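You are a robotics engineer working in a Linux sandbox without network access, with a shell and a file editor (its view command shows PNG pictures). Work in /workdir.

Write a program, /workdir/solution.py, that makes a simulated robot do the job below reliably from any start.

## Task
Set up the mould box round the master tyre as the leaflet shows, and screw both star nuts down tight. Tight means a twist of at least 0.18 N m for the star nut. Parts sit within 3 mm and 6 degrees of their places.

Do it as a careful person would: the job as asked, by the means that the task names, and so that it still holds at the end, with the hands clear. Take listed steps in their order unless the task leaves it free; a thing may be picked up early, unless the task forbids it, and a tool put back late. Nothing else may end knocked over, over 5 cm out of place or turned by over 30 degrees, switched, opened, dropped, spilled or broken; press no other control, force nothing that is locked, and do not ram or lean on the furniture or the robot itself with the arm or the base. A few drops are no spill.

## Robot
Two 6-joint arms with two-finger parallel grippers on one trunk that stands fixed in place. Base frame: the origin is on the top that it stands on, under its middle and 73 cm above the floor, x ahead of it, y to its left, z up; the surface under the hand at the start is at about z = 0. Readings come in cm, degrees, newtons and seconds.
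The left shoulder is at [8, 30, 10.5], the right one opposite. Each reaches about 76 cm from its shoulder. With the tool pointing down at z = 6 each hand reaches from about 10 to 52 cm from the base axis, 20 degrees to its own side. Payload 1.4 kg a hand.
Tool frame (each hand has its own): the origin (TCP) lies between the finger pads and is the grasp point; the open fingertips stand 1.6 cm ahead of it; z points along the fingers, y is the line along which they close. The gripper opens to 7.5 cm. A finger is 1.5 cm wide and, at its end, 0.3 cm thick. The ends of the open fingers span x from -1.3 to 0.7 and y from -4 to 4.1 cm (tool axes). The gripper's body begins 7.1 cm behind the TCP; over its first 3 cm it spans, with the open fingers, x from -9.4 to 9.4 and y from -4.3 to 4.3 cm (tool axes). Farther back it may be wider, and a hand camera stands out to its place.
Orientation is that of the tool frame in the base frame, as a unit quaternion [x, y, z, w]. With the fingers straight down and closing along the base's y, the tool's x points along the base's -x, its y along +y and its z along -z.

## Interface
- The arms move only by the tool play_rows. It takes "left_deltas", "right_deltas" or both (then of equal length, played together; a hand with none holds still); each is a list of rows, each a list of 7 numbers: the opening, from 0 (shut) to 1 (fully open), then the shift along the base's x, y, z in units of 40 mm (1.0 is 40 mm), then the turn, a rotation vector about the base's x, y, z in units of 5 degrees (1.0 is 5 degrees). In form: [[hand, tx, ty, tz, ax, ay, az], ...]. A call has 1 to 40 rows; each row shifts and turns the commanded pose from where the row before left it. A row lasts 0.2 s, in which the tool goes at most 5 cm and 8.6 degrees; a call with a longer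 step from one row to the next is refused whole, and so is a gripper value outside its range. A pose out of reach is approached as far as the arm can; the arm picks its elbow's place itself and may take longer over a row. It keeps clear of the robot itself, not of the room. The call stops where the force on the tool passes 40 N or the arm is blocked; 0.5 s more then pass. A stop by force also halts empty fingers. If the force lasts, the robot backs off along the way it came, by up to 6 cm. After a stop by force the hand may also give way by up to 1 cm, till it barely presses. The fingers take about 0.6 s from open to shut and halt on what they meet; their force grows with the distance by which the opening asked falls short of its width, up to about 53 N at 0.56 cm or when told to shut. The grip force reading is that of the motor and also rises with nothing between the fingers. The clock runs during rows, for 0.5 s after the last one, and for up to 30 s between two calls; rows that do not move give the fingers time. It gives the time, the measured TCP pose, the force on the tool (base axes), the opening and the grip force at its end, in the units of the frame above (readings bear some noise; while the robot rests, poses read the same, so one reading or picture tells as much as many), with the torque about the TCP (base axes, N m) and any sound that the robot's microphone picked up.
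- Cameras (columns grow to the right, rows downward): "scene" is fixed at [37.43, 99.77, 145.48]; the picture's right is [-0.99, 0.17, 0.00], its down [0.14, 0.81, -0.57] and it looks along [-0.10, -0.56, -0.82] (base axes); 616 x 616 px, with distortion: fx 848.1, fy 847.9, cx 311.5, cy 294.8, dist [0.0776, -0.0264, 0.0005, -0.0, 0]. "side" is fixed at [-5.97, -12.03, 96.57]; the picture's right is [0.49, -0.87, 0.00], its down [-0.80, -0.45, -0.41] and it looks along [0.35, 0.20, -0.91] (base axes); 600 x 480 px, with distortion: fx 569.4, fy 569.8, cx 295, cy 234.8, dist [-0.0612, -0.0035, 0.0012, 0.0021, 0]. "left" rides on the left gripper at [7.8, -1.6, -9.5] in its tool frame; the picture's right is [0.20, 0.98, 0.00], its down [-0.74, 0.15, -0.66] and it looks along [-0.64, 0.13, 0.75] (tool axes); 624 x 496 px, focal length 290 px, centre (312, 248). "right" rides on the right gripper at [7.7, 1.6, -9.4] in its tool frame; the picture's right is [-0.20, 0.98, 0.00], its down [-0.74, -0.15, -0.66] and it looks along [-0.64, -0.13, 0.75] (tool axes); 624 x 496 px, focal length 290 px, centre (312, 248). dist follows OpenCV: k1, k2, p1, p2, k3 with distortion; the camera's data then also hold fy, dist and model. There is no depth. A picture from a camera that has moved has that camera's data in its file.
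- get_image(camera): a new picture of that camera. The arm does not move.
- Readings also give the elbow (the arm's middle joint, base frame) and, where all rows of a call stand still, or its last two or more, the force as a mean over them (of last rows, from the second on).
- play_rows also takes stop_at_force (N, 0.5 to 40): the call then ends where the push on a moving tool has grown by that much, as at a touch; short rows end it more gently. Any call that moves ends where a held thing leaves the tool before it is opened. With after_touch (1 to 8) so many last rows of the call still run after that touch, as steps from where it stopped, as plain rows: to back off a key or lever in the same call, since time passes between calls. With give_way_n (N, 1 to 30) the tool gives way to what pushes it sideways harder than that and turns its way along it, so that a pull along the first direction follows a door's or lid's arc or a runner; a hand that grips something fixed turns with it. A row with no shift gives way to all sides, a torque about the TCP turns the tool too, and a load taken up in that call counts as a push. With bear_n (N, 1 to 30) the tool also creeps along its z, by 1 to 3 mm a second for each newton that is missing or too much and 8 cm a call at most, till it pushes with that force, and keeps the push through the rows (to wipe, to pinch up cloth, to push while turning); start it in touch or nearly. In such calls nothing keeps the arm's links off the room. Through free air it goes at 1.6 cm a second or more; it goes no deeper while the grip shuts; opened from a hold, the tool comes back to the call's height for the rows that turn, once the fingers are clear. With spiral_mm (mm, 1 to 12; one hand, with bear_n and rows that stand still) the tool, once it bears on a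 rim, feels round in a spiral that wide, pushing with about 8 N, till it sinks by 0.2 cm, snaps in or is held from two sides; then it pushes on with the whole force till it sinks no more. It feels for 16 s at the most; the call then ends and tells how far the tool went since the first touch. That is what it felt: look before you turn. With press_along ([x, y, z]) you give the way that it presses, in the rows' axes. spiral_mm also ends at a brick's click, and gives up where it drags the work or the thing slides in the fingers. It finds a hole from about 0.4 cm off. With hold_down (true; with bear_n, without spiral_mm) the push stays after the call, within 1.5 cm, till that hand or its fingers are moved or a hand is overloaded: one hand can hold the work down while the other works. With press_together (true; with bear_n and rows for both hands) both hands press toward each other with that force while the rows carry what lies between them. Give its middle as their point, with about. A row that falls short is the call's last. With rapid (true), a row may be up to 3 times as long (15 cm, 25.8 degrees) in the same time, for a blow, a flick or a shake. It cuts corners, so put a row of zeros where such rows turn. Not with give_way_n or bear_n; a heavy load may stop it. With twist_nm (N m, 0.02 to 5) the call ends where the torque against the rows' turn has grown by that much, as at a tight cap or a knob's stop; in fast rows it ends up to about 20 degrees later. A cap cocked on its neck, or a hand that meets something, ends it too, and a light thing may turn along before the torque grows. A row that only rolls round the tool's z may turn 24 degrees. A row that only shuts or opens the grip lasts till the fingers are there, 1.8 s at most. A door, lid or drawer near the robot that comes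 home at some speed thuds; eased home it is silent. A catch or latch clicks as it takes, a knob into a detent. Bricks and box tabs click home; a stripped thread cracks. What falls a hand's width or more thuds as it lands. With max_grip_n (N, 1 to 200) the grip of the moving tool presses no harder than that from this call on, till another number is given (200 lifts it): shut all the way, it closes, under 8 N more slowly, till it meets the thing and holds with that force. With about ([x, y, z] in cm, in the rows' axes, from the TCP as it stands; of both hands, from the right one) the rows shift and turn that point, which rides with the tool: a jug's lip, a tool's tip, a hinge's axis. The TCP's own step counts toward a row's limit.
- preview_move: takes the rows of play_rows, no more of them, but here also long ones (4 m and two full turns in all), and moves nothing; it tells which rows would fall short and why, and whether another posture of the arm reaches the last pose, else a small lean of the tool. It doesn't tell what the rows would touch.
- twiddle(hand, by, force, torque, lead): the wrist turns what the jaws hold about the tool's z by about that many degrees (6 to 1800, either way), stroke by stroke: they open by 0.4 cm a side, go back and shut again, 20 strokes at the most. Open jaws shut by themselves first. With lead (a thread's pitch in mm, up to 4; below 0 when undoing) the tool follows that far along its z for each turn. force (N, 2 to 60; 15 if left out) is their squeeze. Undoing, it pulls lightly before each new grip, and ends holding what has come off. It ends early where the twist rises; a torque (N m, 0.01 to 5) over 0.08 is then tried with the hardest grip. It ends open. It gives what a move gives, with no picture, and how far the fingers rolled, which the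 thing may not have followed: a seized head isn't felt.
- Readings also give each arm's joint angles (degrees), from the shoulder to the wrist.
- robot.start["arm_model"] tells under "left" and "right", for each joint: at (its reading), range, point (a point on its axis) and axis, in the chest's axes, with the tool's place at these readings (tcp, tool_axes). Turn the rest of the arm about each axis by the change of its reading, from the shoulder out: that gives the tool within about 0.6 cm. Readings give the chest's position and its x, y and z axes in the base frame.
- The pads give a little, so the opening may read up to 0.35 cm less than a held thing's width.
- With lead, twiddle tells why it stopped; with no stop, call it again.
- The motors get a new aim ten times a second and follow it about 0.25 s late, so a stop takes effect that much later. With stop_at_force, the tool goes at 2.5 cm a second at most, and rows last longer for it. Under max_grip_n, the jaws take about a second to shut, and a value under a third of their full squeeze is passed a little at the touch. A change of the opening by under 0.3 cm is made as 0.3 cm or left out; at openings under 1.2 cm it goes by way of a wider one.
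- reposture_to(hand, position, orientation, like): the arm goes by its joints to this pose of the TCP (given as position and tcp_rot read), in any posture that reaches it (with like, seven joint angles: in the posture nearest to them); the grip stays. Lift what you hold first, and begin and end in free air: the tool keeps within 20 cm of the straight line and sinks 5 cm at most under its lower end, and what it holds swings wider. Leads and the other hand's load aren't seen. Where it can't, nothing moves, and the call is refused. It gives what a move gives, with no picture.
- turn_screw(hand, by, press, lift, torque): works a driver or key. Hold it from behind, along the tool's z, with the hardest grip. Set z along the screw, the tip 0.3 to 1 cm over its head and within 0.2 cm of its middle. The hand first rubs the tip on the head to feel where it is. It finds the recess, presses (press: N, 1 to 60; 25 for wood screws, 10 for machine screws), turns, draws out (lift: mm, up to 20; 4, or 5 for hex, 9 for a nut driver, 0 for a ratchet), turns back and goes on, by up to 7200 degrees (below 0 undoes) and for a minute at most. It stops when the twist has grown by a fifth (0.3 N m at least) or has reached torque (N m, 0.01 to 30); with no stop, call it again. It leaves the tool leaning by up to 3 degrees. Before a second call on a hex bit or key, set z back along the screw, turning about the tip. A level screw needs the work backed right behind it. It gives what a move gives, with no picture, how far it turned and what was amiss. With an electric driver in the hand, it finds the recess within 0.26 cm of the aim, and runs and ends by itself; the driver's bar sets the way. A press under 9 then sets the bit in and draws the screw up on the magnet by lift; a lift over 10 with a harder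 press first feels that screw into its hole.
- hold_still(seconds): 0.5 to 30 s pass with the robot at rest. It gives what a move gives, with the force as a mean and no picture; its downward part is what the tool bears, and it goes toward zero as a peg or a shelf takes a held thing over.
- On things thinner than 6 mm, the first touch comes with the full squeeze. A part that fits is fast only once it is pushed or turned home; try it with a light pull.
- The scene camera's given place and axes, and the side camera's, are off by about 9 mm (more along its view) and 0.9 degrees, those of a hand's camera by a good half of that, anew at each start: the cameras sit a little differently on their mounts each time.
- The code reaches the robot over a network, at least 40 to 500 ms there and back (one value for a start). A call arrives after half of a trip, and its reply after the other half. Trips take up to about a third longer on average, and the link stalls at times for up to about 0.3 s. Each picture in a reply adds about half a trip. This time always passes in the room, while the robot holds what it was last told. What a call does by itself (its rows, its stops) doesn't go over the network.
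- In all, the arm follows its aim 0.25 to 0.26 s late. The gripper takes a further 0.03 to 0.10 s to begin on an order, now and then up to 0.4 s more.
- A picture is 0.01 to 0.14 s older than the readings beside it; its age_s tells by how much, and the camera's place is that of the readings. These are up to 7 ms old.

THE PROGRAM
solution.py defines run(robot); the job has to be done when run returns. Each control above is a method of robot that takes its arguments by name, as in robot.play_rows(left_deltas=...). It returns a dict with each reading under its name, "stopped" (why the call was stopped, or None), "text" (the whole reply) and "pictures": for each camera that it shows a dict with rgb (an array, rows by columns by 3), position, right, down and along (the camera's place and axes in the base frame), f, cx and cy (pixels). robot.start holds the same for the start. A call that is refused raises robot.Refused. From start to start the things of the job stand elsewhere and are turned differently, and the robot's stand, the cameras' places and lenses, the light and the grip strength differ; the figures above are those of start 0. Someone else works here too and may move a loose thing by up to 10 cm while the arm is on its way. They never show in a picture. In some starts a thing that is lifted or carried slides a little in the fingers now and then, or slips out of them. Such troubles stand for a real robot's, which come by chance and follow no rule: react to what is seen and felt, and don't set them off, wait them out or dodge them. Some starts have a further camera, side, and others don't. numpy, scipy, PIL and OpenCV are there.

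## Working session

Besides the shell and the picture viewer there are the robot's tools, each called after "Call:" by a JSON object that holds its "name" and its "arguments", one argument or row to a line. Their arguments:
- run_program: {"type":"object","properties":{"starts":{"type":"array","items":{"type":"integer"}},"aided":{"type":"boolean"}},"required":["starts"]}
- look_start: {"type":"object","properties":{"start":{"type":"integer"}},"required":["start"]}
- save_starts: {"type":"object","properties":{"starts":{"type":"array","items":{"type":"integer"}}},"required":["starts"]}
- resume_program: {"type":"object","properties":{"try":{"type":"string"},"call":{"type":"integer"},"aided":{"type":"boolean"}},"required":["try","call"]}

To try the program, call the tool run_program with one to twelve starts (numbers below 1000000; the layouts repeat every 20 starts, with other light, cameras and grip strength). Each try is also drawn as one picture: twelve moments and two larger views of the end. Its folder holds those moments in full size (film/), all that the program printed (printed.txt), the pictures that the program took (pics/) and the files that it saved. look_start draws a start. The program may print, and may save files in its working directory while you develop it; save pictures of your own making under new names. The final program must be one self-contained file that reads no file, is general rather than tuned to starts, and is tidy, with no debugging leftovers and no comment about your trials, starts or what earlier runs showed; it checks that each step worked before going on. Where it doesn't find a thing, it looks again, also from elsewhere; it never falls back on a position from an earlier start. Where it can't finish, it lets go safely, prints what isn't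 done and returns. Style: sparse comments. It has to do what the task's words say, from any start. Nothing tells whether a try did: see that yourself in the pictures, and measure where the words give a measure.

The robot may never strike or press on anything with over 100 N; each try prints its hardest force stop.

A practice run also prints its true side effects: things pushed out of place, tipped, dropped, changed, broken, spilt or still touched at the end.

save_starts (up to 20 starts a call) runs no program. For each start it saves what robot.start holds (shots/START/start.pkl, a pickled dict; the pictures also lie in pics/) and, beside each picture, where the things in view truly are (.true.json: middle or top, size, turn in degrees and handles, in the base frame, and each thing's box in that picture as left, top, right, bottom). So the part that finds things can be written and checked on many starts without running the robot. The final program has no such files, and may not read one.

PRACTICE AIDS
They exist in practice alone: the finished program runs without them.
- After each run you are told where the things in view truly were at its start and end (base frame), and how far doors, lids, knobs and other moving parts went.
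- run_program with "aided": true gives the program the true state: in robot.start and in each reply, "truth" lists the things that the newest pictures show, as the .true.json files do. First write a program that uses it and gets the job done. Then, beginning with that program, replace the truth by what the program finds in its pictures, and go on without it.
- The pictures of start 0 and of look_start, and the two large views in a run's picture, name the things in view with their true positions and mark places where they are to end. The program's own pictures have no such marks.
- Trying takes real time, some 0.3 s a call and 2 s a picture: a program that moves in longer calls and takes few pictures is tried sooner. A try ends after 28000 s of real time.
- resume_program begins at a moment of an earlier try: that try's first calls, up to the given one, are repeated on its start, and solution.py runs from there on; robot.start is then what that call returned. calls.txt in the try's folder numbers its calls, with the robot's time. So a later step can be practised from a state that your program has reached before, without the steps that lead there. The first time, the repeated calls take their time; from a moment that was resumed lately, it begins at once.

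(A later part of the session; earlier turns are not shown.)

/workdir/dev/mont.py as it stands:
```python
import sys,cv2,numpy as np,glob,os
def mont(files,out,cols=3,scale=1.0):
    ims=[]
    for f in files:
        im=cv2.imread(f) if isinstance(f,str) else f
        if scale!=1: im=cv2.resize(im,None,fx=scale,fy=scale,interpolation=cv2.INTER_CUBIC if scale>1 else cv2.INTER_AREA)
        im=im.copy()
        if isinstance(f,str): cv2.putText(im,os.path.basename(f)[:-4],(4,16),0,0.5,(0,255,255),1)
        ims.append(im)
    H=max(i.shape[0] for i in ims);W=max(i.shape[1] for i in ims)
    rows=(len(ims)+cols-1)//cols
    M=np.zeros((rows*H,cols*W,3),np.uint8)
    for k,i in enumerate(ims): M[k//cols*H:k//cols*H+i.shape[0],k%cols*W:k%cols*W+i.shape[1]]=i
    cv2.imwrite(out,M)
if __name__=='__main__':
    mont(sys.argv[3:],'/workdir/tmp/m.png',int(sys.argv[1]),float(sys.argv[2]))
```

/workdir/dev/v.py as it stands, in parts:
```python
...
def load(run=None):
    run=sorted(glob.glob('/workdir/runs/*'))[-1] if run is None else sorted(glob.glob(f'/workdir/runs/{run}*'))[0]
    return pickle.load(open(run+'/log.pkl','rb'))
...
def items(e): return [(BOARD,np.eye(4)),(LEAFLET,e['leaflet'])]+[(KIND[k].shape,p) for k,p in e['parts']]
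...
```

```bash
cd /workdir; grep -v "^step\|^stroke\| nut sh" runs/025_start8/log.txt | cut -c1-190 | head -150
```

```text
   0    0s  calibrate 
   5    8s   look: #0 left True v10.51 sh0.87 n888 st1 
  15   30s   look: #4 right True v2.59 sh0.96 n719 st9 
  24   46s  fit_blobs: tyre #7,8 sh0.89 n239 (-13.06 5.25 1.71) yaw-18 tilt0.1 TRUE (-13.10 5.20 1.80) yaw-17 tilt0 
  26   52s  fit_blobs: bar #7,9 sh0.91 n533 (-2.25 -39.45 0.68) yaw-9 tilt10.9 TRUE (-2.30 -39.70 0.67) yaw171 tilt11 
  28   58s  fit_blobs: nut #7,10 sh0.87 n195 (-11.19 -1.29 1.69) yaw16 tilt0.1 TRUE (-11.20 -1.30 1.70) yaw105 tilt0 
  30   64s  fit_blobs: nut #7,11 sh0.45 n89 (-0.91 -12.26 2.65) yaw102 tilt0.0 TRUE (-4.50 -12.40 1.70) yaw10 tilt0 
  30   64s  identify: REJECT nut #7 (0.66 -10.97 1.60) [7.0s]
  34   72s  look: #13 right True v0.90 sh0.96 n340 st1 
  37   80s  look: #14 left True v0.95 sh0.95 n258 st1 
  42   89s  fit_blobs: nut #15,16 sh0.78 n172 (-5.78 -12.60 1.68) yaw-142 tilt0.0 TRUE (-5.80 -12.60 1.70) yaw9 tilt0 
  42   89s  find_leaflet: (16.92 -5.72 0.15) yaw0 tilt0.6 n=1 TRUE (26.10 -5.80 13.30) yaw-90 tilt0 
  42   89s  first_move: tyre left w4.6 lean-0/0 -> (0.00 0.00 4.05) yaw-100 tilt0.0 checks46 
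  42   89s  take tyre
  45  101s   locate: True #17 sh0.86 n112/sh0.86 n113 (-0.02 -0.02 0.02 -0.02 -0.01 -0.13) (-13.09 5.22 1.77) yaw-78 tilt0.0 TRUE (-13.10 5.20 1.80) yaw-17 tilt0 
  47  102s   locate: True #18 sh0.75 n109/sh0.76 n110 (0.00 0.01 0.01 -0.05 -0.05 -0.05) (-13.08 5.23 1.76) yaw-79 tilt0.1 TRUE (-13.10 5.20 1.80) yaw-17 tilt0 
  56  112s   check_hold: #19 sh0.70 n93/sh0.70 n93 (0.00 0.01 0.01 0.01 0.03 -0.00) (-13.03 5.20 4.77) yaw-79 tilt0.3 TRUE (-13.00 5.20 4.80) yaw-16 tilt1 
  56  112s  first_move: tyre left w4.3 lean0/0 -> (0.00 0.00 4.05) yaw-140 tilt0.0 checks11 
  56  112s  place tyre
  58  117s   check_hold: #20 sh0.79 n98/sh0.79 n98 (-0.00 0.02 0.00 0.02 0.00 -0.00) (-0.15 0.09 7.66) yaw-140 tilt0.3 TRUE (-0.20 0.10 7.60) yaw-78 tilt0 
  60  119s   check_hold: #21 sh0.79 n97/sh0.79 n97 (-0.00 0.02 0.00 0.01 0.03 -0.00) (0.08 -0.07 6.27) yaw-140 tilt0.3 TRUE (0.10 -0.10 6.20) yaw-78 tilt0 
  73  132s   push: stop at -0.03 (want -0.30) err (-0.00 0.03 -0.03 0.04 0.06 0.03) [12.2s]
  76  136s  inspect 
  80  144s      tyre #22,23 sh0.90 n236/sh0.93 n240  (0.04 -0.00 4.06) yaw0 tilt0.1 TRUE (0.00 0.00 4.10) yaw-78 tilt0
  80  144s  first_move: long wall left w0.6 lean0/0 -> (3.70 0.00 4.30) yaw-90 tilt0.0 checks6 
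  80  144s  take long wall
  82  150s   locate: True #24 sh0.69 n191/sh0.69 n192 (-0.02 -0.00 0.01 0.03 -0.03 -0.13) (2.53 22.00 3.31) yaw-90 tilt0.0 TRUE (2.50 22.00 3.30) yaw-90 tilt0 
  84  152s   locate: True #25 sh0.79 n252/sh0.79 n265 (-0.00 0.03 0.02 0.03 0.04 0.12) (2.53 22.03 3.32) yaw-90 tilt0.1 TRUE (2.50 22.00 3.30) yaw-90 tilt0 
  93  163s   check_hold: #26 sh0.81 n208/sh0.81 n208 (-0.07 -0.00 -0.02 -0.06 0.09 -0.02) (2.46 21.86 6.26) yaw-90 tilt0.4 TRUE (2.40 21.90 6.20) yaw-89 tilt0 
  93  163s  first_move: long wall left w0.6 lean-0/-0 -> (3.70 0.00 4.30) yaw-90 tilt0.0 checks1 
  93  163s  place long wall
  95  170s   post_watcher: (-21.35 -11.09 14.22) [7.1s]
  97  170s   check_hold: #27,28 sh0.83 n553/sh0.82 n551 (-0.02 0.01 0.07 0.02 0.08 -0.07) (3.94 0.03 7.00) yaw-90 tilt0.4 TRUE (3.90 0.00 7.00) yaw-90 tilt0 
 102  174s   check_hold: #29,30 sh0.76 n464/sh0.76 n465 (-0.00 0.01 -0.00 -0.03 -0.03 -0.06) (3.65 0.06 5.80) yaw-90 tilt0.3 TRUE (3.60 0.10 5.80) yaw-90 tilt0 
 112  185s   push: stop at -0.02 (want -0.30) err (-0.04 0.05 -0.02 0.14 -0.11 -0.13) [9.2s]
 115  189s  first_move: long wall left w0.6 lean0/0 -> (-3.70 0.00 4.30) yaw-90 tilt0.0 checks4 
 115  189s  take long wall
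 118  196s   locate: True #31 sh0.63 n175/sh0.63 n177 (-0.01 0.03 0.03 -0.01 -0.01 -0.04) (9.04 22.03 3.33) yaw-90 tilt0.0 TRUE (9.00 22.00 3.30) yaw-90 tilt0 
 120  198s   locate: True #32 sh0.71 n230/sh0.73 n244 (0.01 0.01 0.05 0.03 -0.01 0.01) (9.05 22.04 3.35) yaw-90 tilt0.0 TRUE (9.00 22.00 3.30) yaw-90 tilt0 
 130  209s   check_hold: #33 sh0.83 n219/sh0.83 n217 (-0.07 0.00 -0.04 0.32 0.09 0.08) (9.16 22.04 6.11) yaw-90 tilt0.8 TRUE (9.10 22.00 6.00) yaw-90 tilt1 
 130  209s  first_move: long wall left w0.6 lean-0/-0 -> (-3.70 0.00 4.30) yaw-90 tilt0.0 checks1 
 130  209s  place long wall
 132  224s   post_watcher: (-20.45 -18.05 16.73) [14.2s]
 134  224s   check_hold: #34,35 sh0.79 n465/sh0.79 n463 (-0.01 0.00 0.02 0.01 0.04 -0.03) (-3.68 0.04 7.26) yaw-90 tilt0.7 TRUE (-3.70 0.00 7.20) yaw-90 tilt1 
 138  227s   check_hold: #36,37 sh0.76 n448/sh0.76 n448 (0.00 -0.00 -0.01 -0.01 -0.03 -0.01) (-3.76 -0.00 6.03) yaw-90 tilt0.4 TRUE (-3.70 0.00 6.00) yaw-90 tilt0 
 150  239s   push: stop at 0.03 (want -0.30) err (-0.01 0.02 0.03 0.16 -0.10 0.06) [8.3s]
 153  244s  inspect 
 158  258s      tyre #38,39 sh0.74 n210/sh0.74 n211  (0.04 0.00 4.06) yaw0 tilt0.1 TRUE (0.00 0.00 4.10) yaw-78 tilt0
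 158  258s      long wall #38,39 sh0.78 n532/sh0.78 n532  (3.69 0.01 4.31) yaw90 tilt0.1 TRUE (3.70 0.00 4.30) yaw-90 tilt0
 158  258s      long wall #38,39 sh0.82 n623/sh0.81 n617  (-3.69 0.05 4.32) yaw90 tilt0.2 TRUE (-3.70 0.00 4.30) yaw-90 tilt0
 158  258s  first_move: short wall left w0.6 lean40/40 -> (0.00 5.30 4.30) yaw0 tilt0.0 checks65 
 158  258s  take short wall
 160  264s   look: #40 left True v0.91 sh0.95 n146 st1 
 160  264s   locate: True #40 sh0.81 n133/sh0.81 n126 (-0.02 -0.01 -0.02 0.08 -0.05 -0.18) (2.53 -30.51 3.28) yaw-90 tilt0.1 TRUE (2.50 -30.50 3.30) yaw-90 tilt0 
 162  266s   locate: True #41 sh0.91 n157/sh0.89 n150 (-0.01 0.02 -0.01 0.07 -0.03 0.05) (2.53 -30.49 3.29) yaw-90 tilt0.1 TRUE (2.50 -30.50 3.30) yaw-90 tilt0 
 175  281s   look: #42 left True v0.18 sh0.95 n153 st22 
 175  281s   check_hold: #42 sh0.65 n98/sh0.75 n128 (0.02 -0.01 0.01 0.15 0.02 -0.16) (2.50 -30.26 6.19) yaw-90 tilt0.9 TRUE (2.50 -30.40 6.40) yaw-90 tilt1 
 175  281s  first_move: short wall left w0.6 lean40/40 -> (0.00 5.30 4.30) yaw0 tilt0.0 checks1 
 175  281s  place short wall
 177  290s   post_watcher: (-3.60 -21.33 13.18) [4.7s]
 179  290s   check_hold: #43,44 sh0.80 n315/sh0.80 n316 (-0.25 0.01 -0.10 -0.00 -0.34 -0.04) (0.10 5.04 11.67) yaw-1 tilt1.0 TRUE (0.10 5.00 11.70) yaw-1 tilt1 
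 181  292s   look: #45 right True v0.10 sh0.97 n393 st21 
 182  292s   check_hold: #45,46 sh0.81 n322/sh0.82 n325 (0.01 0.01 -0.02 -0.01 -0.12 0.02) (0.12 5.35 10.00) yaw0 tilt0.4 TRUE (0.10 5.30 10.00) yaw0 tilt0 
 206  314s   check_hold: #47,48 sh0.73 n191/sh0.74 n196 (0.03 -0.00 -0.05 -0.15 0.03 0.04) (-0.17 5.30 5.91) yaw-0 tilt0.2 TRUE (-0.20 5.30 5.90) yaw0 tilt0 
 218  326s   push: stop at -0.02 (want -0.30) err (0.09 -0.01 -0.01 0.11 -0.30 0.05) [9.8s]
 221  330s  first_move: short wall right w0.6 lean30/30 -> (0.00 -5.30 4.30) yaw0 tilt0.0 checks84 
 221  330s  take short wall
 224  340s   locate: True #49 sh0.89 n140/sh0.91 n139 (0.01 -0.02 -0.00 0.01 -0.04 -0.08) (9.06 -30.52 3.30) yaw90 tilt0.0 TRUE (9.00 -30.50 3.30) yaw-90 tilt0 
 226  342s   locate: True #50 sh0.94 n130/sh0.94 n132 (0.00 -0.03 0.02 0.06 0.01 0.08) (9.06 -30.55 3.32) yaw90 tilt0.1 TRUE (9.00 -30.50 3.30) yaw-90 tilt0 
 238  355s   check_hold: #51 sh0.46 n66/sh0.75 n85 LOOSE(0.63 0.06 0.39 -0.38 4.76 0.31) (9.02 -31.12 5.37) yaw90 tilt4.8 TRUE (9.10 -30.50 6.20) yaw-90 tilt1 
 238  355s  first_move: short wall right w0.6 lean35/35 -> (0.00 -5.30 4.30) yaw0 tilt0.0 checks1 
 238  355s  place short wall
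 240  366s   post_watcher: (-10.84 19.93 19.97) [4.9s]
 242  366s   check_hold: #52,53 sh0.32 n104/sh0.91 n288 LOOSE(-0.70 0.00 -0.44 0.09 -4.55 0.15) (0.60 -5.33 11.85) yaw0 tilt4.1 TRUE (0.60 -5.30 11.90) yaw-180 tilt4 
 242  366s  first_move: short wall right w0.6 lean30/30 -> (0.00 -5.30 4.30) yaw0 tilt0.0 checks1 
 242  366s  place short wall
 245  375s   post_watcher: (-12.15 14.45 18.53) [5.2s]
 247  375s   check_hold: #54,55 sh0.87 n279/sh0.87 n277 (0.04 0.00 -0.03 0.07 -0.00 0.24) (-0.20 -5.11 11.35) yaw0 tilt0.6 TRUE (-0.20 -5.10 11.40) yaw-180 tilt1 
 251  378s   check_hold: #56,57 sh0.82 n265/sh0.82 n266 (-0.03 -0.00 0.04 0.10 0.04 0.27) (-0.06 -5.32 9.81) yaw-0 tilt0.0 TRUE (-0.10 -5.30 9.80) yaw-180 tilt0 
 270  395s   check_hold: #58,59 sh0.85 n163/sh0.85 n161 (0.01 0.00 -0.01 0.02 0.12 0.30) (-0.05 -5.26 5.91) yaw-0 tilt0.3 TRUE (-0.10 -5.20 6.00) yaw-180 tilt0 
 280  406s   push: stop at -0.03 (want -0.30) err (-0.00 0.04 -0.03 0.13 0.08 0.07) [7.9s]
 283  410s  inspect 
 289  424s      tyre #60,61 sh0.61 n169/sh0.60 n168  (0.04 -0.00 4.04) yaw0 tilt0.1 TRUE (0.00 0.00 4.10) yaw-78 tilt0
 289  424s      long wall #60,61 sh0.74 n415/sh0.74 n415  (3.68 0.02 4.33) yaw90 tilt0.2 TRUE (3.70 0.00 4.30) yaw-90 tilt0
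 289  424s      long wall #60,61 sh0.82 n557/sh0.82 n555  (-3.71 0.06 4.31) yaw90 tilt0.4 TRUE (-3.70 0.00 4.30) yaw-90 tilt0
 289  424s      short wall #60,61 sh0.94 n281/sh0.96 n285  (0.04 5.28 4.30) yaw0 tilt0.2 TRUE (0.00 5.30 4.30) yaw0 tilt0
 289  424s      short wall #60,61 sh0.81 n195/sh0.89 n206  (-0.00 -5.27 4.30) yaw0 tilt0.2 TRUE (0.00 -5.30 4.30) yaw-180 tilt0
 289  424s  first_move: bar right w3.8 lean30/30 -> (0.00 0.00 6.70) yaw90 tilt0.0 checks3 
 289  424s  take bar
 292  432s   locate: True #62 sh0.87 n174/sh0.86 n174 (-0.02 -0.03 -0.01 0.02 0.04 0.26) (-2.27 -39.48 0.68) yaw-9 tilt10.9 TRUE (-2.30 -39.70 0.67) yaw171 tilt11 
 294  434s   locate: True #63 sh0.86 n184/sh0.83 n178 (0.07 -0.02 -0.04 -0.19 -0.01 0.01) (-2.20 -39.50 0.64) yaw-9 tilt10.7 TRUE (-2.30 -39.70 0.67) yaw171 tilt11 
 303  445s   check_hold: #64 sh0.12 n23/sh0.94 n139 LOOSE(0.96 -0.05 1.25 0.10 -0.31 -0.19) (-2.77 -39.17 1.83) yaw-9 tilt10.3 TRUE (-2.80 -39.30 1.77) yaw171 tilt9 
 303  445s  first_move: bar right w3.8 lean30/30 -> (0.00 0.00 6.70) yaw90 tilt0.0 checks1 
 303  445s  place bar
 305  450s   check_hold: #65 sh0.06 n33/sh0.30 n51 LOOSE(0.24 -0.02 -0.75 0.13 -0.12 0.28) (0.39 -0.36 10.80) yaw89 tilt0.5 TRUE (0.60 -0.30 10.58) yaw-91 tilt12 
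 308  453s   check_hold: #66 sh0.04 n33/sh0.45 n59 LOOSE(0.25 -0.02 -0.84 0.20 0.20 0.36) (-0.00 -0.59 10.01) yaw90 tilt0.3 TRUE (0.20 0.10 9.08) yaw-90 tilt12 
 312  458s   push: stop at 3.15 (want 1.75) err (0.13 0.01 3.15 -0.16 -0.24 0.10) 
 314  459s   check_hold: #67 sh0.42 n57/sh0.52 n72 (-0.00 -0.03 -0.03 0.17 -0.09 0.05) (0.03 0.06 9.88) yaw90 tilt0.5 TRUE (0.20 0.70 8.98) yaw-90 tilt13 
 317  462s   push: stop at 3.18 (want 1.75) err (0.13 0.04 3.18 -0.28 -0.24 0.08) 
 319  463s   check_hold: #68 sh0.33 n50/sh0.54 n76 LOOSE(0.36 -0.00 -0.32 0.11 0.65 0.41) (-0.02 -0.39 10.00) yaw90 tilt0.6 TRUE (0.20 0.80 8.98) yaw-90 tilt13 
 322  467s   push: stop at 3.31 (want 1.75) err (0.11 0.02 3.30 -0.10 -0.11 0.15) 
 324  468s   check_hold: #69 sh0.45 n69/sh0.52 n78 (0.00 -0.02 -0.04 0.16 -0.05 0.21) (0.10 0.16 10.03) yaw90 tilt0.3 TRUE (0.30 1.30 9.09) yaw-90 tilt14 
 328  472s   push: stop at 3.29 (want 1.75) err (0.28 -0.12 3.27 -0.66 -0.97 0.12) 
 330  473s   check_hold: #70 sh0.46 n58/sh0.47 n66 (-0.02 -0.02 -0.04 0.05 0.02 -0.02) (0.02 0.19 10.03) yaw90 tilt1.1 TRUE (0.30 1.30 8.99) yaw-90 tilt14 
 333  477s   push: stop at 3.33 (want 1.75) err (0.14 -0.13 3.32 -0.47 -0.71 0.11) 
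 335  478s   check_hold: #71 sh0.49 n71/sh0.47 n71 (-0.00 -0.01 -0.03 0.08 0.04 -0.02) (-0.04 0.17 10.05) yaw90 tilt0.7 TRUE (0.20 1.30 8.99) yaw-90 tilt14 
 338  481s   push: stop at 3.35 (want 1.75) err (0.12 0.07 3.34 -0.15 -0.48 -0.16) 
 340  483s   push: stop at 3.33 (want -0.30) err (0.11 -0.03 3.33 -0.25 -0.54 -0.09) 
Trouble: the bar does not go into its place
 341  484s  first_move: bar right w3.8 lean31/30 -> (0.00 0.00 6.70) yaw90 tilt0.0 checks1 
 341  484s  place bar
 343  485s   check_hold: #72 sh0.65 n83/sh0.65 n83 (-0.01 -0.02 -0.04 0.14 -0.16 0.13) (-0.25 -0.15 10.06) yaw90 tilt1.2 TRUE (0.00 1.10 8.99) yaw-90 tilt14 
 346  489s   push: stop at 3.32 (want 3.00) err (-0.11 0.20 3.32 0.31 0.04 -0.13) 
 346  489s   push: stop at 3.32 (want -0.30) err (-0.11 0.20 3.32 0.31 0.04 -0.13) 
Trouble: the bar does not go into its place
 347  490s  first_move: bar right w3.8 lean30/30 -> (0.00 0.00 6.70) yaw90 tilt0.0 checks1 
 347  490s  place bar
 349  491s   check_hold: #73 sh0.59 n78/sh0.57 n77 (0.00 -0.03 -0.02 0.10 -0.10 0.06) (0.09 -0.47 10.27) yaw90 tilt1.1 TRUE (0.30 0.70 9.19) yaw-90 tilt15 
 351  494s   push: stop at 3.52 (want 3.00) err (0.02 -0.19 3.51 -0.73 -0.53 0.01) 
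 351  494s   push: stop at 3.52 (want -0.30) err (0.02 -0.19 3.51 -0.73 -0.53 0.01) 
Trouble: the bar does not go into its place
 352  495s  first_move: bar right w3.8 lean30/30 -> (-12.00 -12.00 0.90) yaw90 tilt0.0 checks15 
 352  495s  place bar
 354  499s   check_hold: #74 sh0.46 n66/sh0.49 n71 (-0.05 -0.03 -0.06 0.15 -0.14 0.20) (-12.12 -12.16 3.19) yaw90 tilt0.4 TRUE (-11.80 -10.90 2.10) yaw-90 tilt16 
 355  501s   push: stop at 2.05 (want -0.30) err (-0.08 0.11 2.04 0.05 -0.42 -0.16) 
Trouble: the bar does not go into its place
 356  502s  first_move: bar right w3.8 lean30/30 -> (-12.00 8.00 0.90) yaw45 tilt0.0 checks13 
 356  502s  place bar
   >> 357 stopped in row 10 (right hand): the held thing left the tool
Trouble: the bar left the fingers
 357  507s  find bar
 361  512s   fit_blobs: bar #75,76 sh0.69 n444 (-7.98 -3.68 2.72) yaw-102 tilt90.1 TRUE (-9.20 -3.40 2.80) yaw-102 tilt90 
Trouble: no way to move the bar
Trouble: no way to move the bar
Trouble: no way to move the bar
Trouble: no way to move the bar
Trouble: no way to move the bar
Trouble: no way to move the bar
Trouble: no way to move the bar
Trouble: no way to move the bar
Trouble: no way to move the bar
Trouble: no way to move the bar
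Trouble: no way to move the bar
Trouble: no way to move the bar
Trouble: no way to move the bar
Trouble: no way to move the bar
Trouble: no way to move the bar
Trouble: no way to move the bar
Trouble: no way to move the bar
Trouble: no way to move the bar
```

```bash
cd /workdir/dev; python v.py 025_start8 63 64 65 66 67 76; cat v.py; cat lib.py
```

```text
from lib import *
KIND={k.name:k for k in(TYRES,LONGS,SHORTS,BARS,NUTS)}
def load(run=None):
    run=sorted(glob.glob('/workdir/runs/*'))[-1] if run is None else sorted(glob.glob(f'/workdir/runs/{run}*'))[0]
    return pickle.load(open(run+'/log.pkl','rb'))
def mk(e):
    s=Shot(dict(e['pic'],rgb=cv2.imdecode(e['pic']['rgb'],1)),e['camera'],fingers(e['tool'],e['width'])+[(RAIL,e['tool'])]);s.mat=e['mat'];s.located=True;return s
def items(e): return [(BOARD,np.eye(4)),(LEAFLET,e['leaflet'])]+[(KIND[k].shape,p) for k,p in e['parts']]
if __name__=='__main__':
    D=load(sys.argv[1] if sys.argv[1]!='-' else None);n=len(sys.argv)-2
    mont([overlay(mk(D['shots'][int(i)]),items(D['shots'][int(i)]),2)[:680] for i in sys.argv[2:]],'/workdir/tmp/m.png',1 if n==1 else 2 if n<5 else 3,1 if n==1 else 0.62 if n<5 else .45)
import glob,sys,os,pickle
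_src=''.join(open(f).read() for f in sorted(glob.glob('/workdir/src/*.py')))
_name=f'/workdir/tmp/_all_{os.getpid()%7}.py'
open(_name,'w').write(_src)
exec(compile(_src,_name,'exec'))
np.set_printoptions(precision=2,suppress=True,linewidth=200)
sys.path.insert(0,'/workdir/dev')
from mont import mont
def overlay(shot,items,k=2,crop=None,gamma=True):
    a=shot.rgb[:,:,::-1].astype(float)
    if gamma: a=np.clip((a/np.median(a[:248]))**0.8*125,0,255)
    im=cv2.resize(a.astype(np.uint8),None,fx=k,fy=k,interpolation=cv2.INTER_CUBIC)
    for n,(shape,pose) in enumerate(items):
        e=shot.edges(shape,pose,[x for i,x in enumerate(items) if i!=n and x[0] is not GROUND])
        if not len(e): continue
        for p,kd in zip((shot.project(carry(pose,e[:,:3]))+0.5)*k-0.5,e[:,9]):
            cv2.circle(im,(int(round(p[0])),int(round(p[1]))),0 if k<3 else 1,[(0,255,255),(0,0,255),(255,255,255)][int(kd)],-1)
    if crop is not None:
        c=np.clip(shot.project(np.array(crop[0],float)),crop[1],shot.size-crop[1]).astype(int)
        im=im[(c[1]-crop[1])*k:(c[1]+crop[1])*k,(c[0]-crop[1])*k:(c[0]+crop[1])*k]
    return im
```

View /workdir/tmp/m.png

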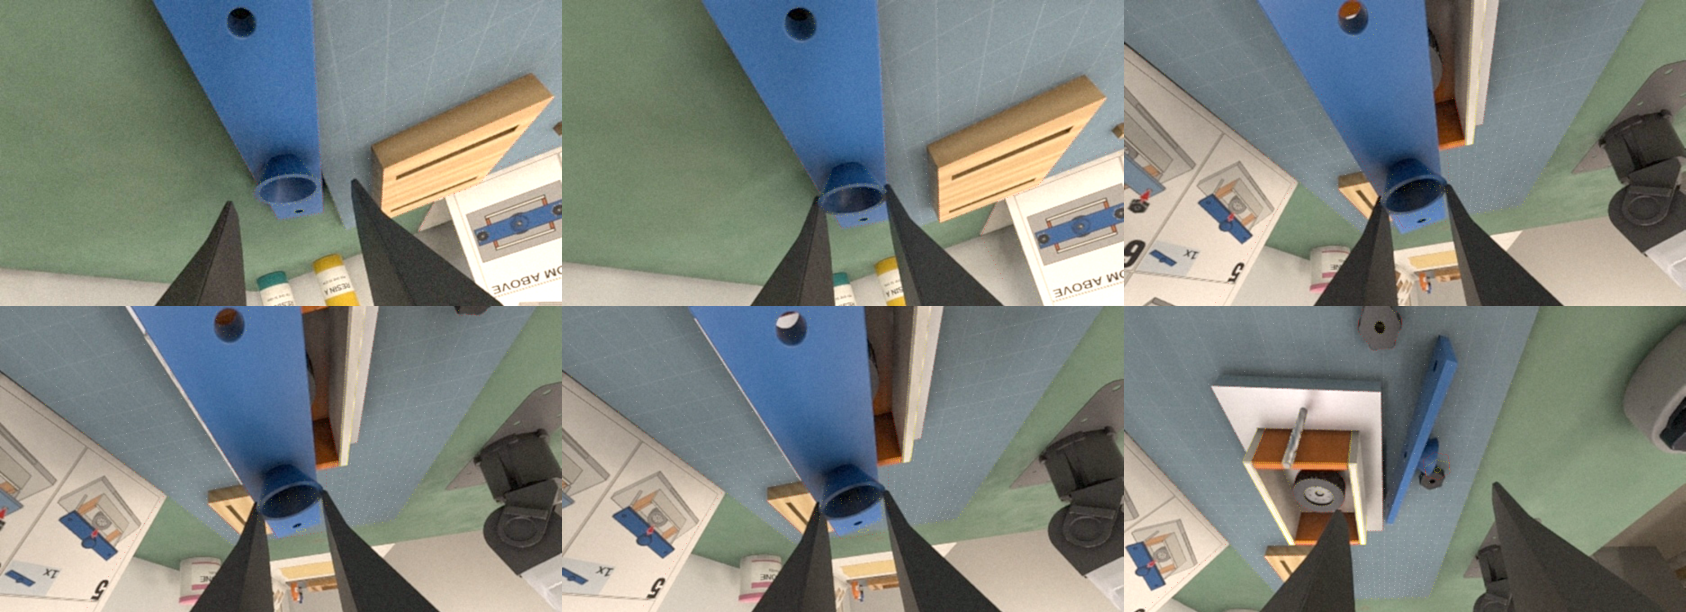

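```bash
cd /workdir; python - <<'E'
import pickle,numpy as np
D=pickle.load(open('runs/025_start8/log.pkl','rb'))
for i in range(293,310):
    k,a,r=D['log'][i-1]
    print(i,k,r.get('right_position'),r.get('right_gripper_width'),r.get('right_gripper_force'),r.get('right_force'),{x:y for x,y in a.items() if 'deltas' not in x})
E
grep -v "^step\|^stroke\| nut sh" runs/025_start10/log.txt | cut -c1-190 | grep -v "locate: True\|check_hold" | awk 'NR<14 || NR>48' | head -70
```

```text
293 play_rows [28.39, -29.79, 3.85] 5.9 0.1 [-0.4, -1.6, 2.1] {}
294 get_image None None None None {'camera': 'right'}
295 play_rows [28.37, -29.81, 3.25] 5.9 0.0 [0.4, 0.2, 2.2] {}
296 play_rows [28.41, -29.8, 2.97] 5.9 0.1 [-0.1, 0.5, 1.0] {}
297 play_rows [28.49, -29.58, 2.51] 5.9 0.0 [-0.1, 0.1, 1.3] {}
298 play_rows [28.42, -29.49, 2.0] 5.9 0.2 [-0.7, -0.7, 1.0] {}
299 play_rows [28.57, -29.51, 1.67] 5.9 0.0 [0.1, -0.1, 1.6] {}
300 play_rows [28.51, -29.5, 1.47] 5.9 0.1 [-0.1, -0.9, 2.0] {}
301 play_rows [28.58, -29.51, 1.45] 3.75 28.5 [1.3, -0.3, 0.6] {'max_grip_n': 30}
302 play_rows [28.31, -29.48, 4.25] 3.12 29.3 [-0.1, -0.1, -0.9] {}
303 get_image None None None None {'camera': 'right'}
304 play_rows [32.7, 8.82, 13.55] 3.02 29.2 [-6.2, -8.1, -4.7] {}
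305 get_image None None None None {'camera': 'right'}
306 play_rows [32.32, 9.17, 12.63] 3.02 29.5 [1.6, 2.5, 1.2] {}
307 play_rows [32.26, 9.25, 12.3] 3.02 29.3 [5.7, 6.8, 2.8] {}
308 get_image None None None None {'camera': 'right'}
309 play_rows [32.18, 9.56, 12.2] 3.02 29.5 [-1.3, -2.9, -1.9] {}
   0    0s  calibrate 
   5    8s   look: #0 left True v10.52 sh0.93 n793 st3 
  15   29s   look: #4 right True v2.68 sh0.97 n764 st1 
  24   47s  fit_blobs: bar #7,8 sh0.96 n536 (-6.27 -19.78 0.94) yaw-114 tilt0.2 TRUE (-6.30 -19.80 0.95) yaw-114 tilt0 [4.2s]
  28   55s  look: #10 right True v0.92 sh0.82 n65 st1 
  28   55s  fit_blobs: nut #9,10 sh0.96 n183 (13.41 -33.94 1.64) yaw-54 tilt0.0 TRUE (13.30 -33.90 1.70) yaw-144 tilt0 
  30   59s  fit_blobs: nut #9,11 sh0.93 n201 (14.70 -28.11 1.64) yaw-10 tilt0.0 TRUE (14.60 -28.10 1.70) yaw-101 tilt0 
  34   69s  fit_blobs: tyre #12,13 sh0.83 n231 (-3.79 13.81 1.75) yaw68 tilt0.1 TRUE (-3.80 13.80 1.80) yaw165 tilt0 
  34   69s  find_leaflet: (17.40 -1.63 0.18) yaw-1 tilt0.5 n=1 TRUE (26.60 -2.20 13.30) yaw-91 tilt0 
  34   69s  first_move: tyre right w4.6 lean10/10 -> (0.00 0.00 4.05) yaw40 tilt0.0 checks42 
  34   69s  take tyre
  46   85s  first_move: tyre right w4.3 lean10/10 -> (0.00 0.00 4.05) yaw40 tilt0.0 checks7 
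  46   85s  place tyre
 242  349s  take short wall
 257  372s  first_move: short wall right w0.6 lean23/23 -> (0.00 -5.30 4.30) yaw0 tilt0.0 checks1 
 257  372s  place short wall
 259  382s   post_watcher: (-3.96 21.68 13.68) [6.0s]
 261  382s  first_move: short wall right w0.6 lean20/20 -> (0.00 -5.30 4.30) yaw0 tilt0.0 checks1 
 261  382s  place short wall
 264  393s   post_watcher: (-4.15 22.06 13.42) [7.4s]
 301  427s   push: stop at -0.05 (want -0.30) err (-0.01 -0.01 -0.05 0.01 -0.02 0.01) [12.5s]
 304  431s  inspect 
 309  442s      tyre #63,64 sh0.62 n184/sh0.61 n184  (0.00 -0.04 4.05) yaw0 tilt0.1 TRUE (0.00 0.00 4.10) yaw156 tilt0
 309  442s      long wall #63,64 sh0.71 n408/sh0.71 n407  (3.74 0.07 4.31) yaw90 tilt0.1 TRUE (3.70 0.00 4.30) yaw-90 tilt0
 309  442s      long wall #63,64 sh0.72 n457/sh0.72 n456  (-3.72 -0.03 4.30) yaw90 tilt0.1 TRUE (-3.70 0.00 4.30) yaw-90 tilt0
 309  442s      short wall #63,64 sh0.80 n277/sh0.81 n277  (0.08 5.29 4.32) yaw-0 tilt0.2 TRUE (0.10 5.30 4.30) yaw0 tilt0
 309  442s      short wall #63,64 sh0.73 n243/sh0.74 n247  (0.04 -5.28 4.32) yaw0 tilt0.0 TRUE (-0.10 -5.30 4.30) yaw0 tilt0
 309  442s  first_move: bar right w3.8 lean10/10 -> (0.00 0.00 6.70) yaw90 tilt0.0 checks3 
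 309  442s  take bar
 322  458s  first_move: bar right w3.8 lean10/10 -> (0.00 0.00 6.70) yaw90 tilt0.0 checks1 
 322  458s  place bar
 340  478s   push: stop at -0.02 (want -0.30) err (0.00 -0.01 -0.02 -0.30 -0.23 0.04) [14.2s]
 343  482s  inspect 
 347  489s      tyre #70,71 sh0.90 n69/sh0.87 n65  (-0.00 -0.01 4.05) yaw0 tilt0.1 TRUE (0.00 0.00 4.10) yaw156 tilt0
 347  489s      long wall #70,71 sh0.71 n234/sh0.71 n238  (3.74 0.05 4.30) yaw90 tilt0.1 TRUE (3.70 0.00 4.30) yaw-90 tilt0
 347  489s      long wall #70,71 sh0.80 n528/sh0.79 n523  (-3.71 -0.03 4.29) yaw90 tilt0.3 TRUE (-3.70 0.00 4.30) yaw-90 tilt0
 347  489s      short wall #70,71 sh0.57 n55/sh0.72 n135 LOOSE (-0.24 5.12 4.91) yaw1 tilt7.2 TRUE (0.10 5.30 4.30) yaw0 tilt0
 347  489s      short wall #70,71 sh0.70 n61/sh0.91 n78 LOOSE (0.13 -5.33 4.31) yaw1 tilt1.9 TRUE (-0.10 -5.30 4.30) yaw0 tilt0
 347  489s      bar #70,71 sh0.92 n503/sh0.92 n503  (0.01 0.01 6.70) yaw90 tilt0.1 TRUE (0.00 0.00 6.75) yaw-90 tilt0
Trouble: no way to move the short wall
Trouble: no way to move the short wall
Trouble: no way to move the short wall
Trouble: no way to move the short wall
Trouble: no way to move the short wall
Trouble: no way to move the short wall
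Trouble: no way to move the short wall
Trouble: no way to move the short wall
Trouble: no way to move the short wall
Trouble: no way to move the short wall
Trouble: no way to move the short wall
Trouble: no way to move the short wall
Trouble: no way to move the short wall
Trouble: no way to move the short wall
Trouble: no way to move the short wall
Trouble: no way to move the short wall
Trouble: no way to move the short wall
Trouble: no way to move the short wall
Trouble: no way to move the short wall
Trouble: no way to move the short wall
Trouble: no way to move the short wall
Trouble: no way to move the short wall
Trouble: no way to move the short wall
Trouble: no way to move the short wall
Trouble: no way to move the short wall
Trouble: no way to move the short wall
Trouble: no way to move the short wall
Trouble: no way to move the short wall
Trouble: no way to move the short wall
Trouble: no way to move the short wall
Trouble: no way to move the short wall
```

```bash
cd /workdir; grep -v "^step\|^stroke" runs/025_start11/log.txt | cut -c1-190 | awk '/take nut/{f=1} f' | head -60; echo ======; grep -v "^step\|^stroke" runs/025_start12/log.txt | cut -c1-190 | head -40
```

```text
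 495  582s  take nut
 498  591s   locate: True #88 sh0.82 n77/sh0.84 n80 (0.04 0.01 -0.04 -0.01 -0.01 0.04) (13.48 -29.08 1.66) yaw-85 tilt0.0 TRUE (13.40 -29.10 1.70) yaw65 tilt0 
 500  593s   locate: True #89 sh0.83 n74/sh0.81 n73 (-0.01 -0.01 -0.03 -0.02 -0.03 -0.57) (13.47 -29.09 1.67) yaw-85 tilt0.0 TRUE (13.40 -29.10 1.70) yaw65 tilt0 
 510  602s   check_hold: #90 sh0.73 n54/sh0.73 n53 (-0.05 -0.01 -0.03 -0.00 0.04 0.02) (13.39 -29.14 4.36) yaw-86 tilt0.8 TRUE (13.30 -29.10 4.40) yaw65 tilt1 
 510  602s  first_move: nut right w2.4 lean30/30 -> (0.00 7.20 8.90) yaw-40 tilt0.0 checks4 
 510  602s  place nut
 512  607s   check_hold: #91 sh0.77 n58/sh0.73 n56 (-0.00 -0.01 0.01 0.00 0.07 0.01) (0.54 6.95 11.70) yaw-40 tilt0.3 TRUE (0.50 6.90 11.70) yaw110 tilt0 
 515  609s   check_hold: #92 sh0.73 n57/sh0.73 n57 (-0.00 -0.01 0.00 0.00 0.07 0.01) (0.03 7.14 10.45) yaw-40 tilt0.3 TRUE (0.00 7.10 10.50) yaw110 tilt0 
 527  619s   push: stop at -0.05 (want -0.30) err (0.00 0.09 -0.05 0.68 0.03 -0.05) [8.7s]
 530  623s  first_move: nut right w2.4 lean28/-20 -> (0.00 -7.20 8.90) yaw-160 tilt0.0 checks23 
 530  623s  take nut
 532  628s   locate: True #93 sh0.62 n56/sh0.56 n52 (0.02 -0.01 -0.02 -0.37 -0.33 -0.74) (8.41 -36.88 1.83) yaw-100 tilt43.1 TRUE (8.30 -36.90 1.70) yaw102 tilt0 
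 534  630s   locate: True #94 sh0.55 n50/sh0.57 n51 (0.01 -0.02 -0.05 -0.87 0.09 1.36) (8.42 -36.90 1.78) yaw-99 tilt42.8 TRUE (8.30 -36.90 1.70) yaw102 tilt0 
 543  638s   check_hold: #95 sh0.31 n28/sh0.36 n31 (-0.03 0.01 -0.01 -0.02 -0.02 0.01) (8.23 -36.85 4.52) yaw-99 tilt42.2 TRUE (8.20 -36.90 4.50) yaw106 tilt1 
 543  638s  first_move: nut right w2.6 lean27/-20 -> (0.00 -7.20 8.90) yaw-160 tilt0.0 checks1 
 543  638s  place nut
 545  644s   check_hold: #96 sh0.24 n25/sh0.31 n29 (-0.03 0.00 -0.01 -0.01 -0.01 -0.00) (0.38 -7.46 11.78) yaw-160 tilt0.7 TRUE (0.30 -7.50 11.70) yaw52 tilt42 
 547  645s   check_hold: #97 sh0.21 n22/sh0.30 n28 (-0.02 0.00 -0.01 0.00 -0.01 -0.01) (0.11 -7.36 10.41) yaw-160 tilt0.6 TRUE (0.00 -7.40 10.30) yaw51 tilt42 
 555  652s   push: stop at 1.00 (want 0.35) err (0.02 -0.15 1.01 -0.53 0.13 0.02) 
 557  653s   check_hold: #98 sh0.23 n25/sh0.34 n32 (-0.02 -0.00 -0.01 0.00 -0.01 -0.00) (-0.12 -7.10 10.54) yaw-160 tilt0.3 TRUE (-0.20 -7.20 10.50) yaw51 tilt43 
 563  658s   push: stop at 1.02 (want 0.35) err (0.10 -0.10 1.02 -0.53 0.16 0.16) 
 565  660s   check_hold: #99 sh0.21 n23/sh0.29 n30 (-0.03 0.00 -0.01 -0.00 -0.01 -0.01) (0.04 -7.17 10.72) yaw-160 tilt0.3 TRUE (0.00 -7.30 10.60) yaw51 tilt42 
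 572  665s   push: stop at 1.03 (want 0.35) err (0.08 -0.09 1.03 -0.11 0.15 0.18) 
 574  667s   check_hold: #100 sh0.21 n23/sh0.31 n29 (-0.02 -0.00 -0.01 0.00 -0.01 -0.01) (-0.05 -7.38 10.30) yaw-160 tilt0.4 TRUE (-0.20 -7.50 10.20) yaw51 tilt42 
 579  671s   push: stop at 1.03 (want 0.35) err (0.01 -0.04 1.03 -0.12 0.00 0.11) 
 581  672s   check_hold: #101 sh0.24 n25/sh0.29 n28 (-0.02 0.00 -0.01 -0.00 -0.01 -0.01) (0.14 -7.04 10.79) yaw-160 tilt0.1 TRUE (0.00 -7.10 10.70) yaw51 tilt42 
 589  679s   push: stop at 1.00 (want 0.35) err (-0.01 -0.16 1.00 -0.63 0.64 0.01) 
 591  680s   check_hold: #102 sh0.26 n26/sh0.28 n27 (-0.03 0.01 -0.01 -0.01 -0.02 0.00) (0.07 -7.18 10.54) yaw-160 tilt0.3 TRUE (0.00 -7.30 10.50) yaw51 tilt42 
 597  685s   push: stop at 0.76 (want 0.35) err (0.22 -0.07 0.76 -0.48 -0.25 0.04) [4.7s]
 601  689s   push: stop at 1.01 (want -0.30) err (-0.01 -0.06 1.01 -0.27 -0.10 0.03) 
Trouble: the nut does not go into its place
 602  690s  first_move: nut right w2.6 lean27/-20 -> (0.00 -7.20 8.90) yaw60 tilt0.0 checks1 
 602  690s  place nut
 605  701s   check_hold: #103 sh0.13 n15/sh0.33 n29 LOOSE(-0.16 -0.00 0.36 -0.00 -2.57 0.01) (0.11 -7.20 11.15) yaw59 tilt1.0 TRUE (0.20 -7.10 11.10) yaw-89 tilt41 
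 608  703s   check_hold: #104 sh0.19 n17/sh0.33 n29 LOOSE(-0.16 -0.00 0.37 -0.00 -2.49 0.01) (-0.04 -7.28 10.45) yaw60 tilt0.4 TRUE (0.00 -7.20 10.40) yaw-89 tilt41 
 612  706s   push: stop at 1.03 (want 0.35) err (0.02 -0.05 1.03 -0.16 -0.54 0.19) 
 614  708s   check_hold: #105 sh0.17 n17/sh0.35 n31 LOOSE(-0.17 -0.00 0.41 -0.00 -2.91 0.02) (0.02 -7.16 10.63) yaw60 tilt0.5 TRUE (0.10 -7.10 10.60) yaw-88 tilt42 
 620  713s   push: stop at 1.02 (want 0.35) err (-0.03 0.03 1.03 -0.22 0.00 0.00) 
 622  714s   check_hold: #106 sh0.18 n18/sh0.35 n32 LOOSE(-0.18 -0.00 0.40 0.00 -2.61 0.02) (-0.02 -7.17 10.33) yaw60 tilt0.1 TRUE (0.00 -7.10 10.30) yaw-89 tilt42 
 628  719s   push: stop at 1.00 (want 0.35) err (0.02 -0.01 1.00 -0.12 -0.11 -0.09) 
 630  721s   check_hold: #107 sh0.17 n16/sh0.36 n30 LOOSE(-0.19 -0.00 0.43 -0.00 -2.54 0.01) (-0.06 -7.03 10.65) yaw60 tilt0.2 TRUE (0.00 -6.90 10.60) yaw-89 tilt42 
 635  725s   push: stop at 1.04 (want 0.35) err (0.07 -0.04 1.04 -0.17 -0.52 -0.11) 
 637  726s   check_hold: #108 sh0.19 n18/sh0.33 n32 LOOSE(-0.20 0.01 0.46 -0.02 -1.95 0.02) (0.00 -7.29 10.49) yaw60 tilt0.2 TRUE (0.10 -7.20 10.40) yaw-89 tilt42 
 644  732s   push: stop at 1.00 (want 0.35) err (-0.06 -0.01 1.00 0.12 0.05 -0.23) 
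 646  733s   check_hold: #109 sh0.20 n20/sh0.33 n30 LOOSE(-0.17 0.00 0.40 -0.00 -2.59 0.02) (-0.09 -7.28 10.54) yaw60 tilt0.2 TRUE (0.00 -7.20 10.50) yaw-89 tilt42 
 653  739s   push: stop at 0.72 (want 0.35) err (0.22 0.07 0.72 -0.03 -0.95 0.30) [5.0s]
 658  744s   push: stop at 0.74 (want -0.30) err (0.32 -0.02 0.74 -0.21 -1.34 0.25) [5.7s]
Trouble: the nut does not go into its place
 659  746s  first_move: nut right w2.6 lean27/-20 -> (0.00 -7.20 8.90) yaw80 tilt0.0 checks1 
 659  746s  place nut
 661  748s   check_hold: #110 sh0.22 n20/sh0.26 n22 (-0.03 0.00 -0.01 -0.01 -0.02 0.02) (-0.13 -7.05 11.33) yaw80 tilt0.1 TRUE (-0.10 -6.90 11.30) yaw-69 tilt42 
 664  750s   check_hold: #111 sh0.23 n20/sh0.40 n36 LOOSE(-0.22 0.01 0.48 -0.01 -1.95 -0.01) (0.05 -7.24 10.41) yaw80 tilt0.0 TRUE (0.00 -7.10 10.30) yaw-69 tilt42 
 673  757s   push: stop at 1.02 (want 0.35) err (0.08 0.02 1.02 -0.54 -0.56 0.15) 
 675  758s   check_hold: #112 sh0.14 n14/sh0.31 n29 LOOSE(-0.20 0.00 0.46 -0.00 -2.50 0.00) (-0.09 -7.36 10.41) yaw80 tilt0.0 TRUE (-0.10 -7.20 10.30) yaw-69 tilt42 
 682  764s   push: stop at 1.00 (want 0.35) err (0.02 -0.01 1.00 -0.11 -0.08 -0.08) 
 684  766s   check_hold: #113 sh0.15 n16/sh0.29 n25 LOOSE(-0.14 0.00 0.27 -0.01 -1.77 -0.00) (0.04 -7.08 10.69) yaw80 tilt0.3 TRUE (0.00 -7.00 10.60) yaw-69 tilt42 
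 691  772s   push: stop at 0.98 (want 0.35) err (-0.08 -0.10 0.99 -0.66 0.13 -0.08) [4.3s]
 693  773s   check_hold: #114 sh0.18 n18/sh0.50 n34 LOOSE(-0.03 0.00 0.01 -0.01 -3.65 -0.01) (-0.19 -7.14 10.59) yaw80 tilt3.2 TRUE (-0.10 -7.00 10.60) yaw-69 tilt42 
 705  783s   push: stop at 0.77 (want 0.35) err (-0.00 -0.11 0.77 -0.28 -0.34 0.04) [6.1s]
 707  784s   check_hold: #115 sh0.54 n38/sh0.51 n36 (-0.00 0.00 -0.01 -0.00 -0.01 -0.03) (-0.00 -7.21 10.42) yaw80 tilt0.6 TRUE (0.10 -7.10 10.40) yaw-69 tilt44 
======
   0    0s  calibrate 
   5    8s   look: #0 left True v10.52 sh0.91 n800 st1 
  15   30s   look: #4 right True v2.64 sh0.99 n806 st3 
  24   48s  fit_blobs: bar #7,8 sh0.88 n555 (-2.27 -24.99 0.94) yaw94 tilt0.0 TRUE (-2.30 -25.00 0.95) yaw-86 tilt0 
  28   55s  look: #10 right True v0.91 sh0.91 n74 st1 
  28   55s  fit_blobs: nut #9,10 sh0.92 n205 (13.71 -34.50 1.74) yaw97 tilt0.0 TRUE (13.70 -34.50 1.70) yaw128 tilt0 
  30   62s  look: #11 right True v0.91 sh0.96 n390 st1 
  33   72s  fit_blobs: tyre #11,12 sh0.80 n225 (-11.58 22.71 1.75) yaw121 tilt0.1 TRUE (-11.60 22.70 1.80) yaw-29 tilt0 
  40   85s  fit_blobs: nut #14,15 sh0.80 n188 (1.32 -37.31 1.69) yaw-134 tilt0.0 TRUE (1.30 -37.30 1.70) yaw-44 tilt0 
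  40   85s  find_leaflet: (17.22 -0.24 0.18) yaw1 tilt0.3 n=1 TRUE (26.40 -0.10 13.30) yaw-89 tilt0 
  40   85s  first_move: tyre left w4.6 lean10/10 -> (0.00 0.00 4.05) yaw-40 tilt0.0 checks46 
  40   85s  take tyre
  43   94s   locate: True #16 sh0.83 n116/sh0.83 n116 (-0.03 -0.00 0.04 0.03 -0.02 -0.45) (-11.61 22.71 1.79) yaw0 tilt0.0 TRUE (-11.60 22.70 1.80) yaw-29 tilt0 
  45   96s   locate: True #17 sh0.81 n114/sh0.81 n114 (0.01 0.00 0.02 0.00 -0.05 -0.04) (-11.60 22.72 1.77) yaw0 tilt0.0 TRUE (-11.60 22.70 1.80) yaw-29 tilt0 
  54  107s   check_hold: #18 sh0.85 n93/sh0.85 n93 (0.01 0.00 0.04 0.01 0.09 -0.01) (-11.83 22.67 4.66) yaw0 tilt0.4 TRUE (-11.80 22.70 4.60) yaw-29 tilt0 
  54  107s  first_move: tyre left w4.4 lean10/10 -> (0.00 0.00 4.05) yaw-40 tilt0.0 checks5 
  54  107s  place tyre
  56  113s   check_hold: #19 sh0.80 n89/sh0.80 n90 (0.02 -0.01 0.04 0.01 0.24 0.00) (0.20 0.25 7.07) yaw-40 tilt0.8 TRUE (0.20 0.30 7.10) yaw-60 tilt2 
  59  116s   check_hold: #20 sh0.83 n91/sh0.83 n93 (-0.00 -0.01 0.00 -0.02 0.23 0.01) (-0.00 0.10 6.16) yaw-40 tilt0.4 TRUE (0.00 0.10 6.20) yaw-61 tilt1 
  72  129s   push: stop at -0.02 (want -0.30) err (0.02 -0.10 -0.02 -0.05 -0.25 -0.23) [10.7s]
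  75  133s  inspect 
  79  139s      tyre #21,22 sh0.88 n237/sh0.89 n239  (-0.05 0.01 4.05) yaw0 tilt0.1 TRUE (0.00 0.00 4.10) yaw-61 tilt0
  79  139s  first_move: long wall left w0.6 lean10/10 -> (3.70 0.00 4.30) yaw-90 tilt0.0 checks4 
  79  139s  take long wall
  81  147s   locate: True #23 sh0.62 n172/sh0.59 n213 (-0.03 0.03 0.02 -0.05 0.03 -0.08) (2.52 22.03 3.32) yaw-90 tilt0.1 TRUE (2.50 22.00 3.30) yaw-90 tilt0 
  83  149s   locate: True #24 sh0.76 n213/sh0.77 n215 (0.00 0.01 0.04 -0.02 0.01 0.02) (2.53 22.03 3.34) yaw-90 tilt0.0 TRUE (2.50 22.00 3.30) yaw-90 tilt0 
  92  160s   check_hold: #25 sh0.89 n184/sh0.90 n186 (-0.08 -0.01 -0.04 0.25 0.07 -0.05) (2.54 22.06 6.19) yaw-90 tilt0.8 TRUE (2.50 22.00 6.10) yaw-90 tilt1 
  92  160s  first_move: long wall left w0.6 lean10/10 -> (3.70 0.00 4.30) yaw-90 tilt0.0 checks1 
  92  160s  place long wall
  94  174s   post_watcher: (-21.15 -10.70 15.03) [21.5s]
  96  174s   check_hold: #26,27 sh0.87 n542/sh0.87 n542 (-0.03 0.00 0.06 0.08 -0.06 -0.09) (3.96 -0.18 7.29) yaw-90 tilt0.6 TRUE (4.00 -0.20 7.30) yaw-90 tilt1 
  99  177s   check_hold: #28,29 sh0.84 n456/sh0.84 n458 (-0.00 0.01 0.03 0.09 0.13 -0.14) (3.55 0.09 5.70) yaw-90 tilt0.6 TRUE (3.50 0.10 5.70) yaw-90 tilt0 
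 108  187s   push: stop at -0.02 (want -0.30) err (0.01 0.03 -0.02 0.24 -0.07 -0.07) [5.4s]
 111  191s  first_move: long wall left w0.6 lean10/10 -> (-3.70 0.00 4.30) yaw-90 tilt0.0 checks8 
 111  191s  take long wall
 114  198s   locate: True #30 sh0.59 n164/sh0.57 n206 (-0.00 0.03 0.01 -0.07 -0.02 -0.04) (9.05 22.03 3.31) yaw-90 tilt0.1 TRUE (9.00 22.00 3.30) yaw-90 tilt0 
 116  200s   locate: True #31 sh0.68 n191/sh0.71 n200 (0.00 0.02 0.02 -0.02 0.03 -0.01) (9.05 22.04 3.32) yaw-90 tilt0.0 TRUE (9.00 22.00 3.30) yaw-90 tilt0 
 126  212s   check_hold: #32 sh0.86 n169/sh0.86 n175 (-0.06 0.00 -0.03 0.15 0.06 -0.12) (8.99 22.05 5.78) yaw-90 tilt1.0 TRUE (8.90 22.00 5.80) yaw-90 tilt1 
 126  212s  first_move: long wall left w0.6 lean10/10 -> (-3.70 0.00 4.30) yaw-90 tilt0.0 checks1 
 126  212s  place long wall
```

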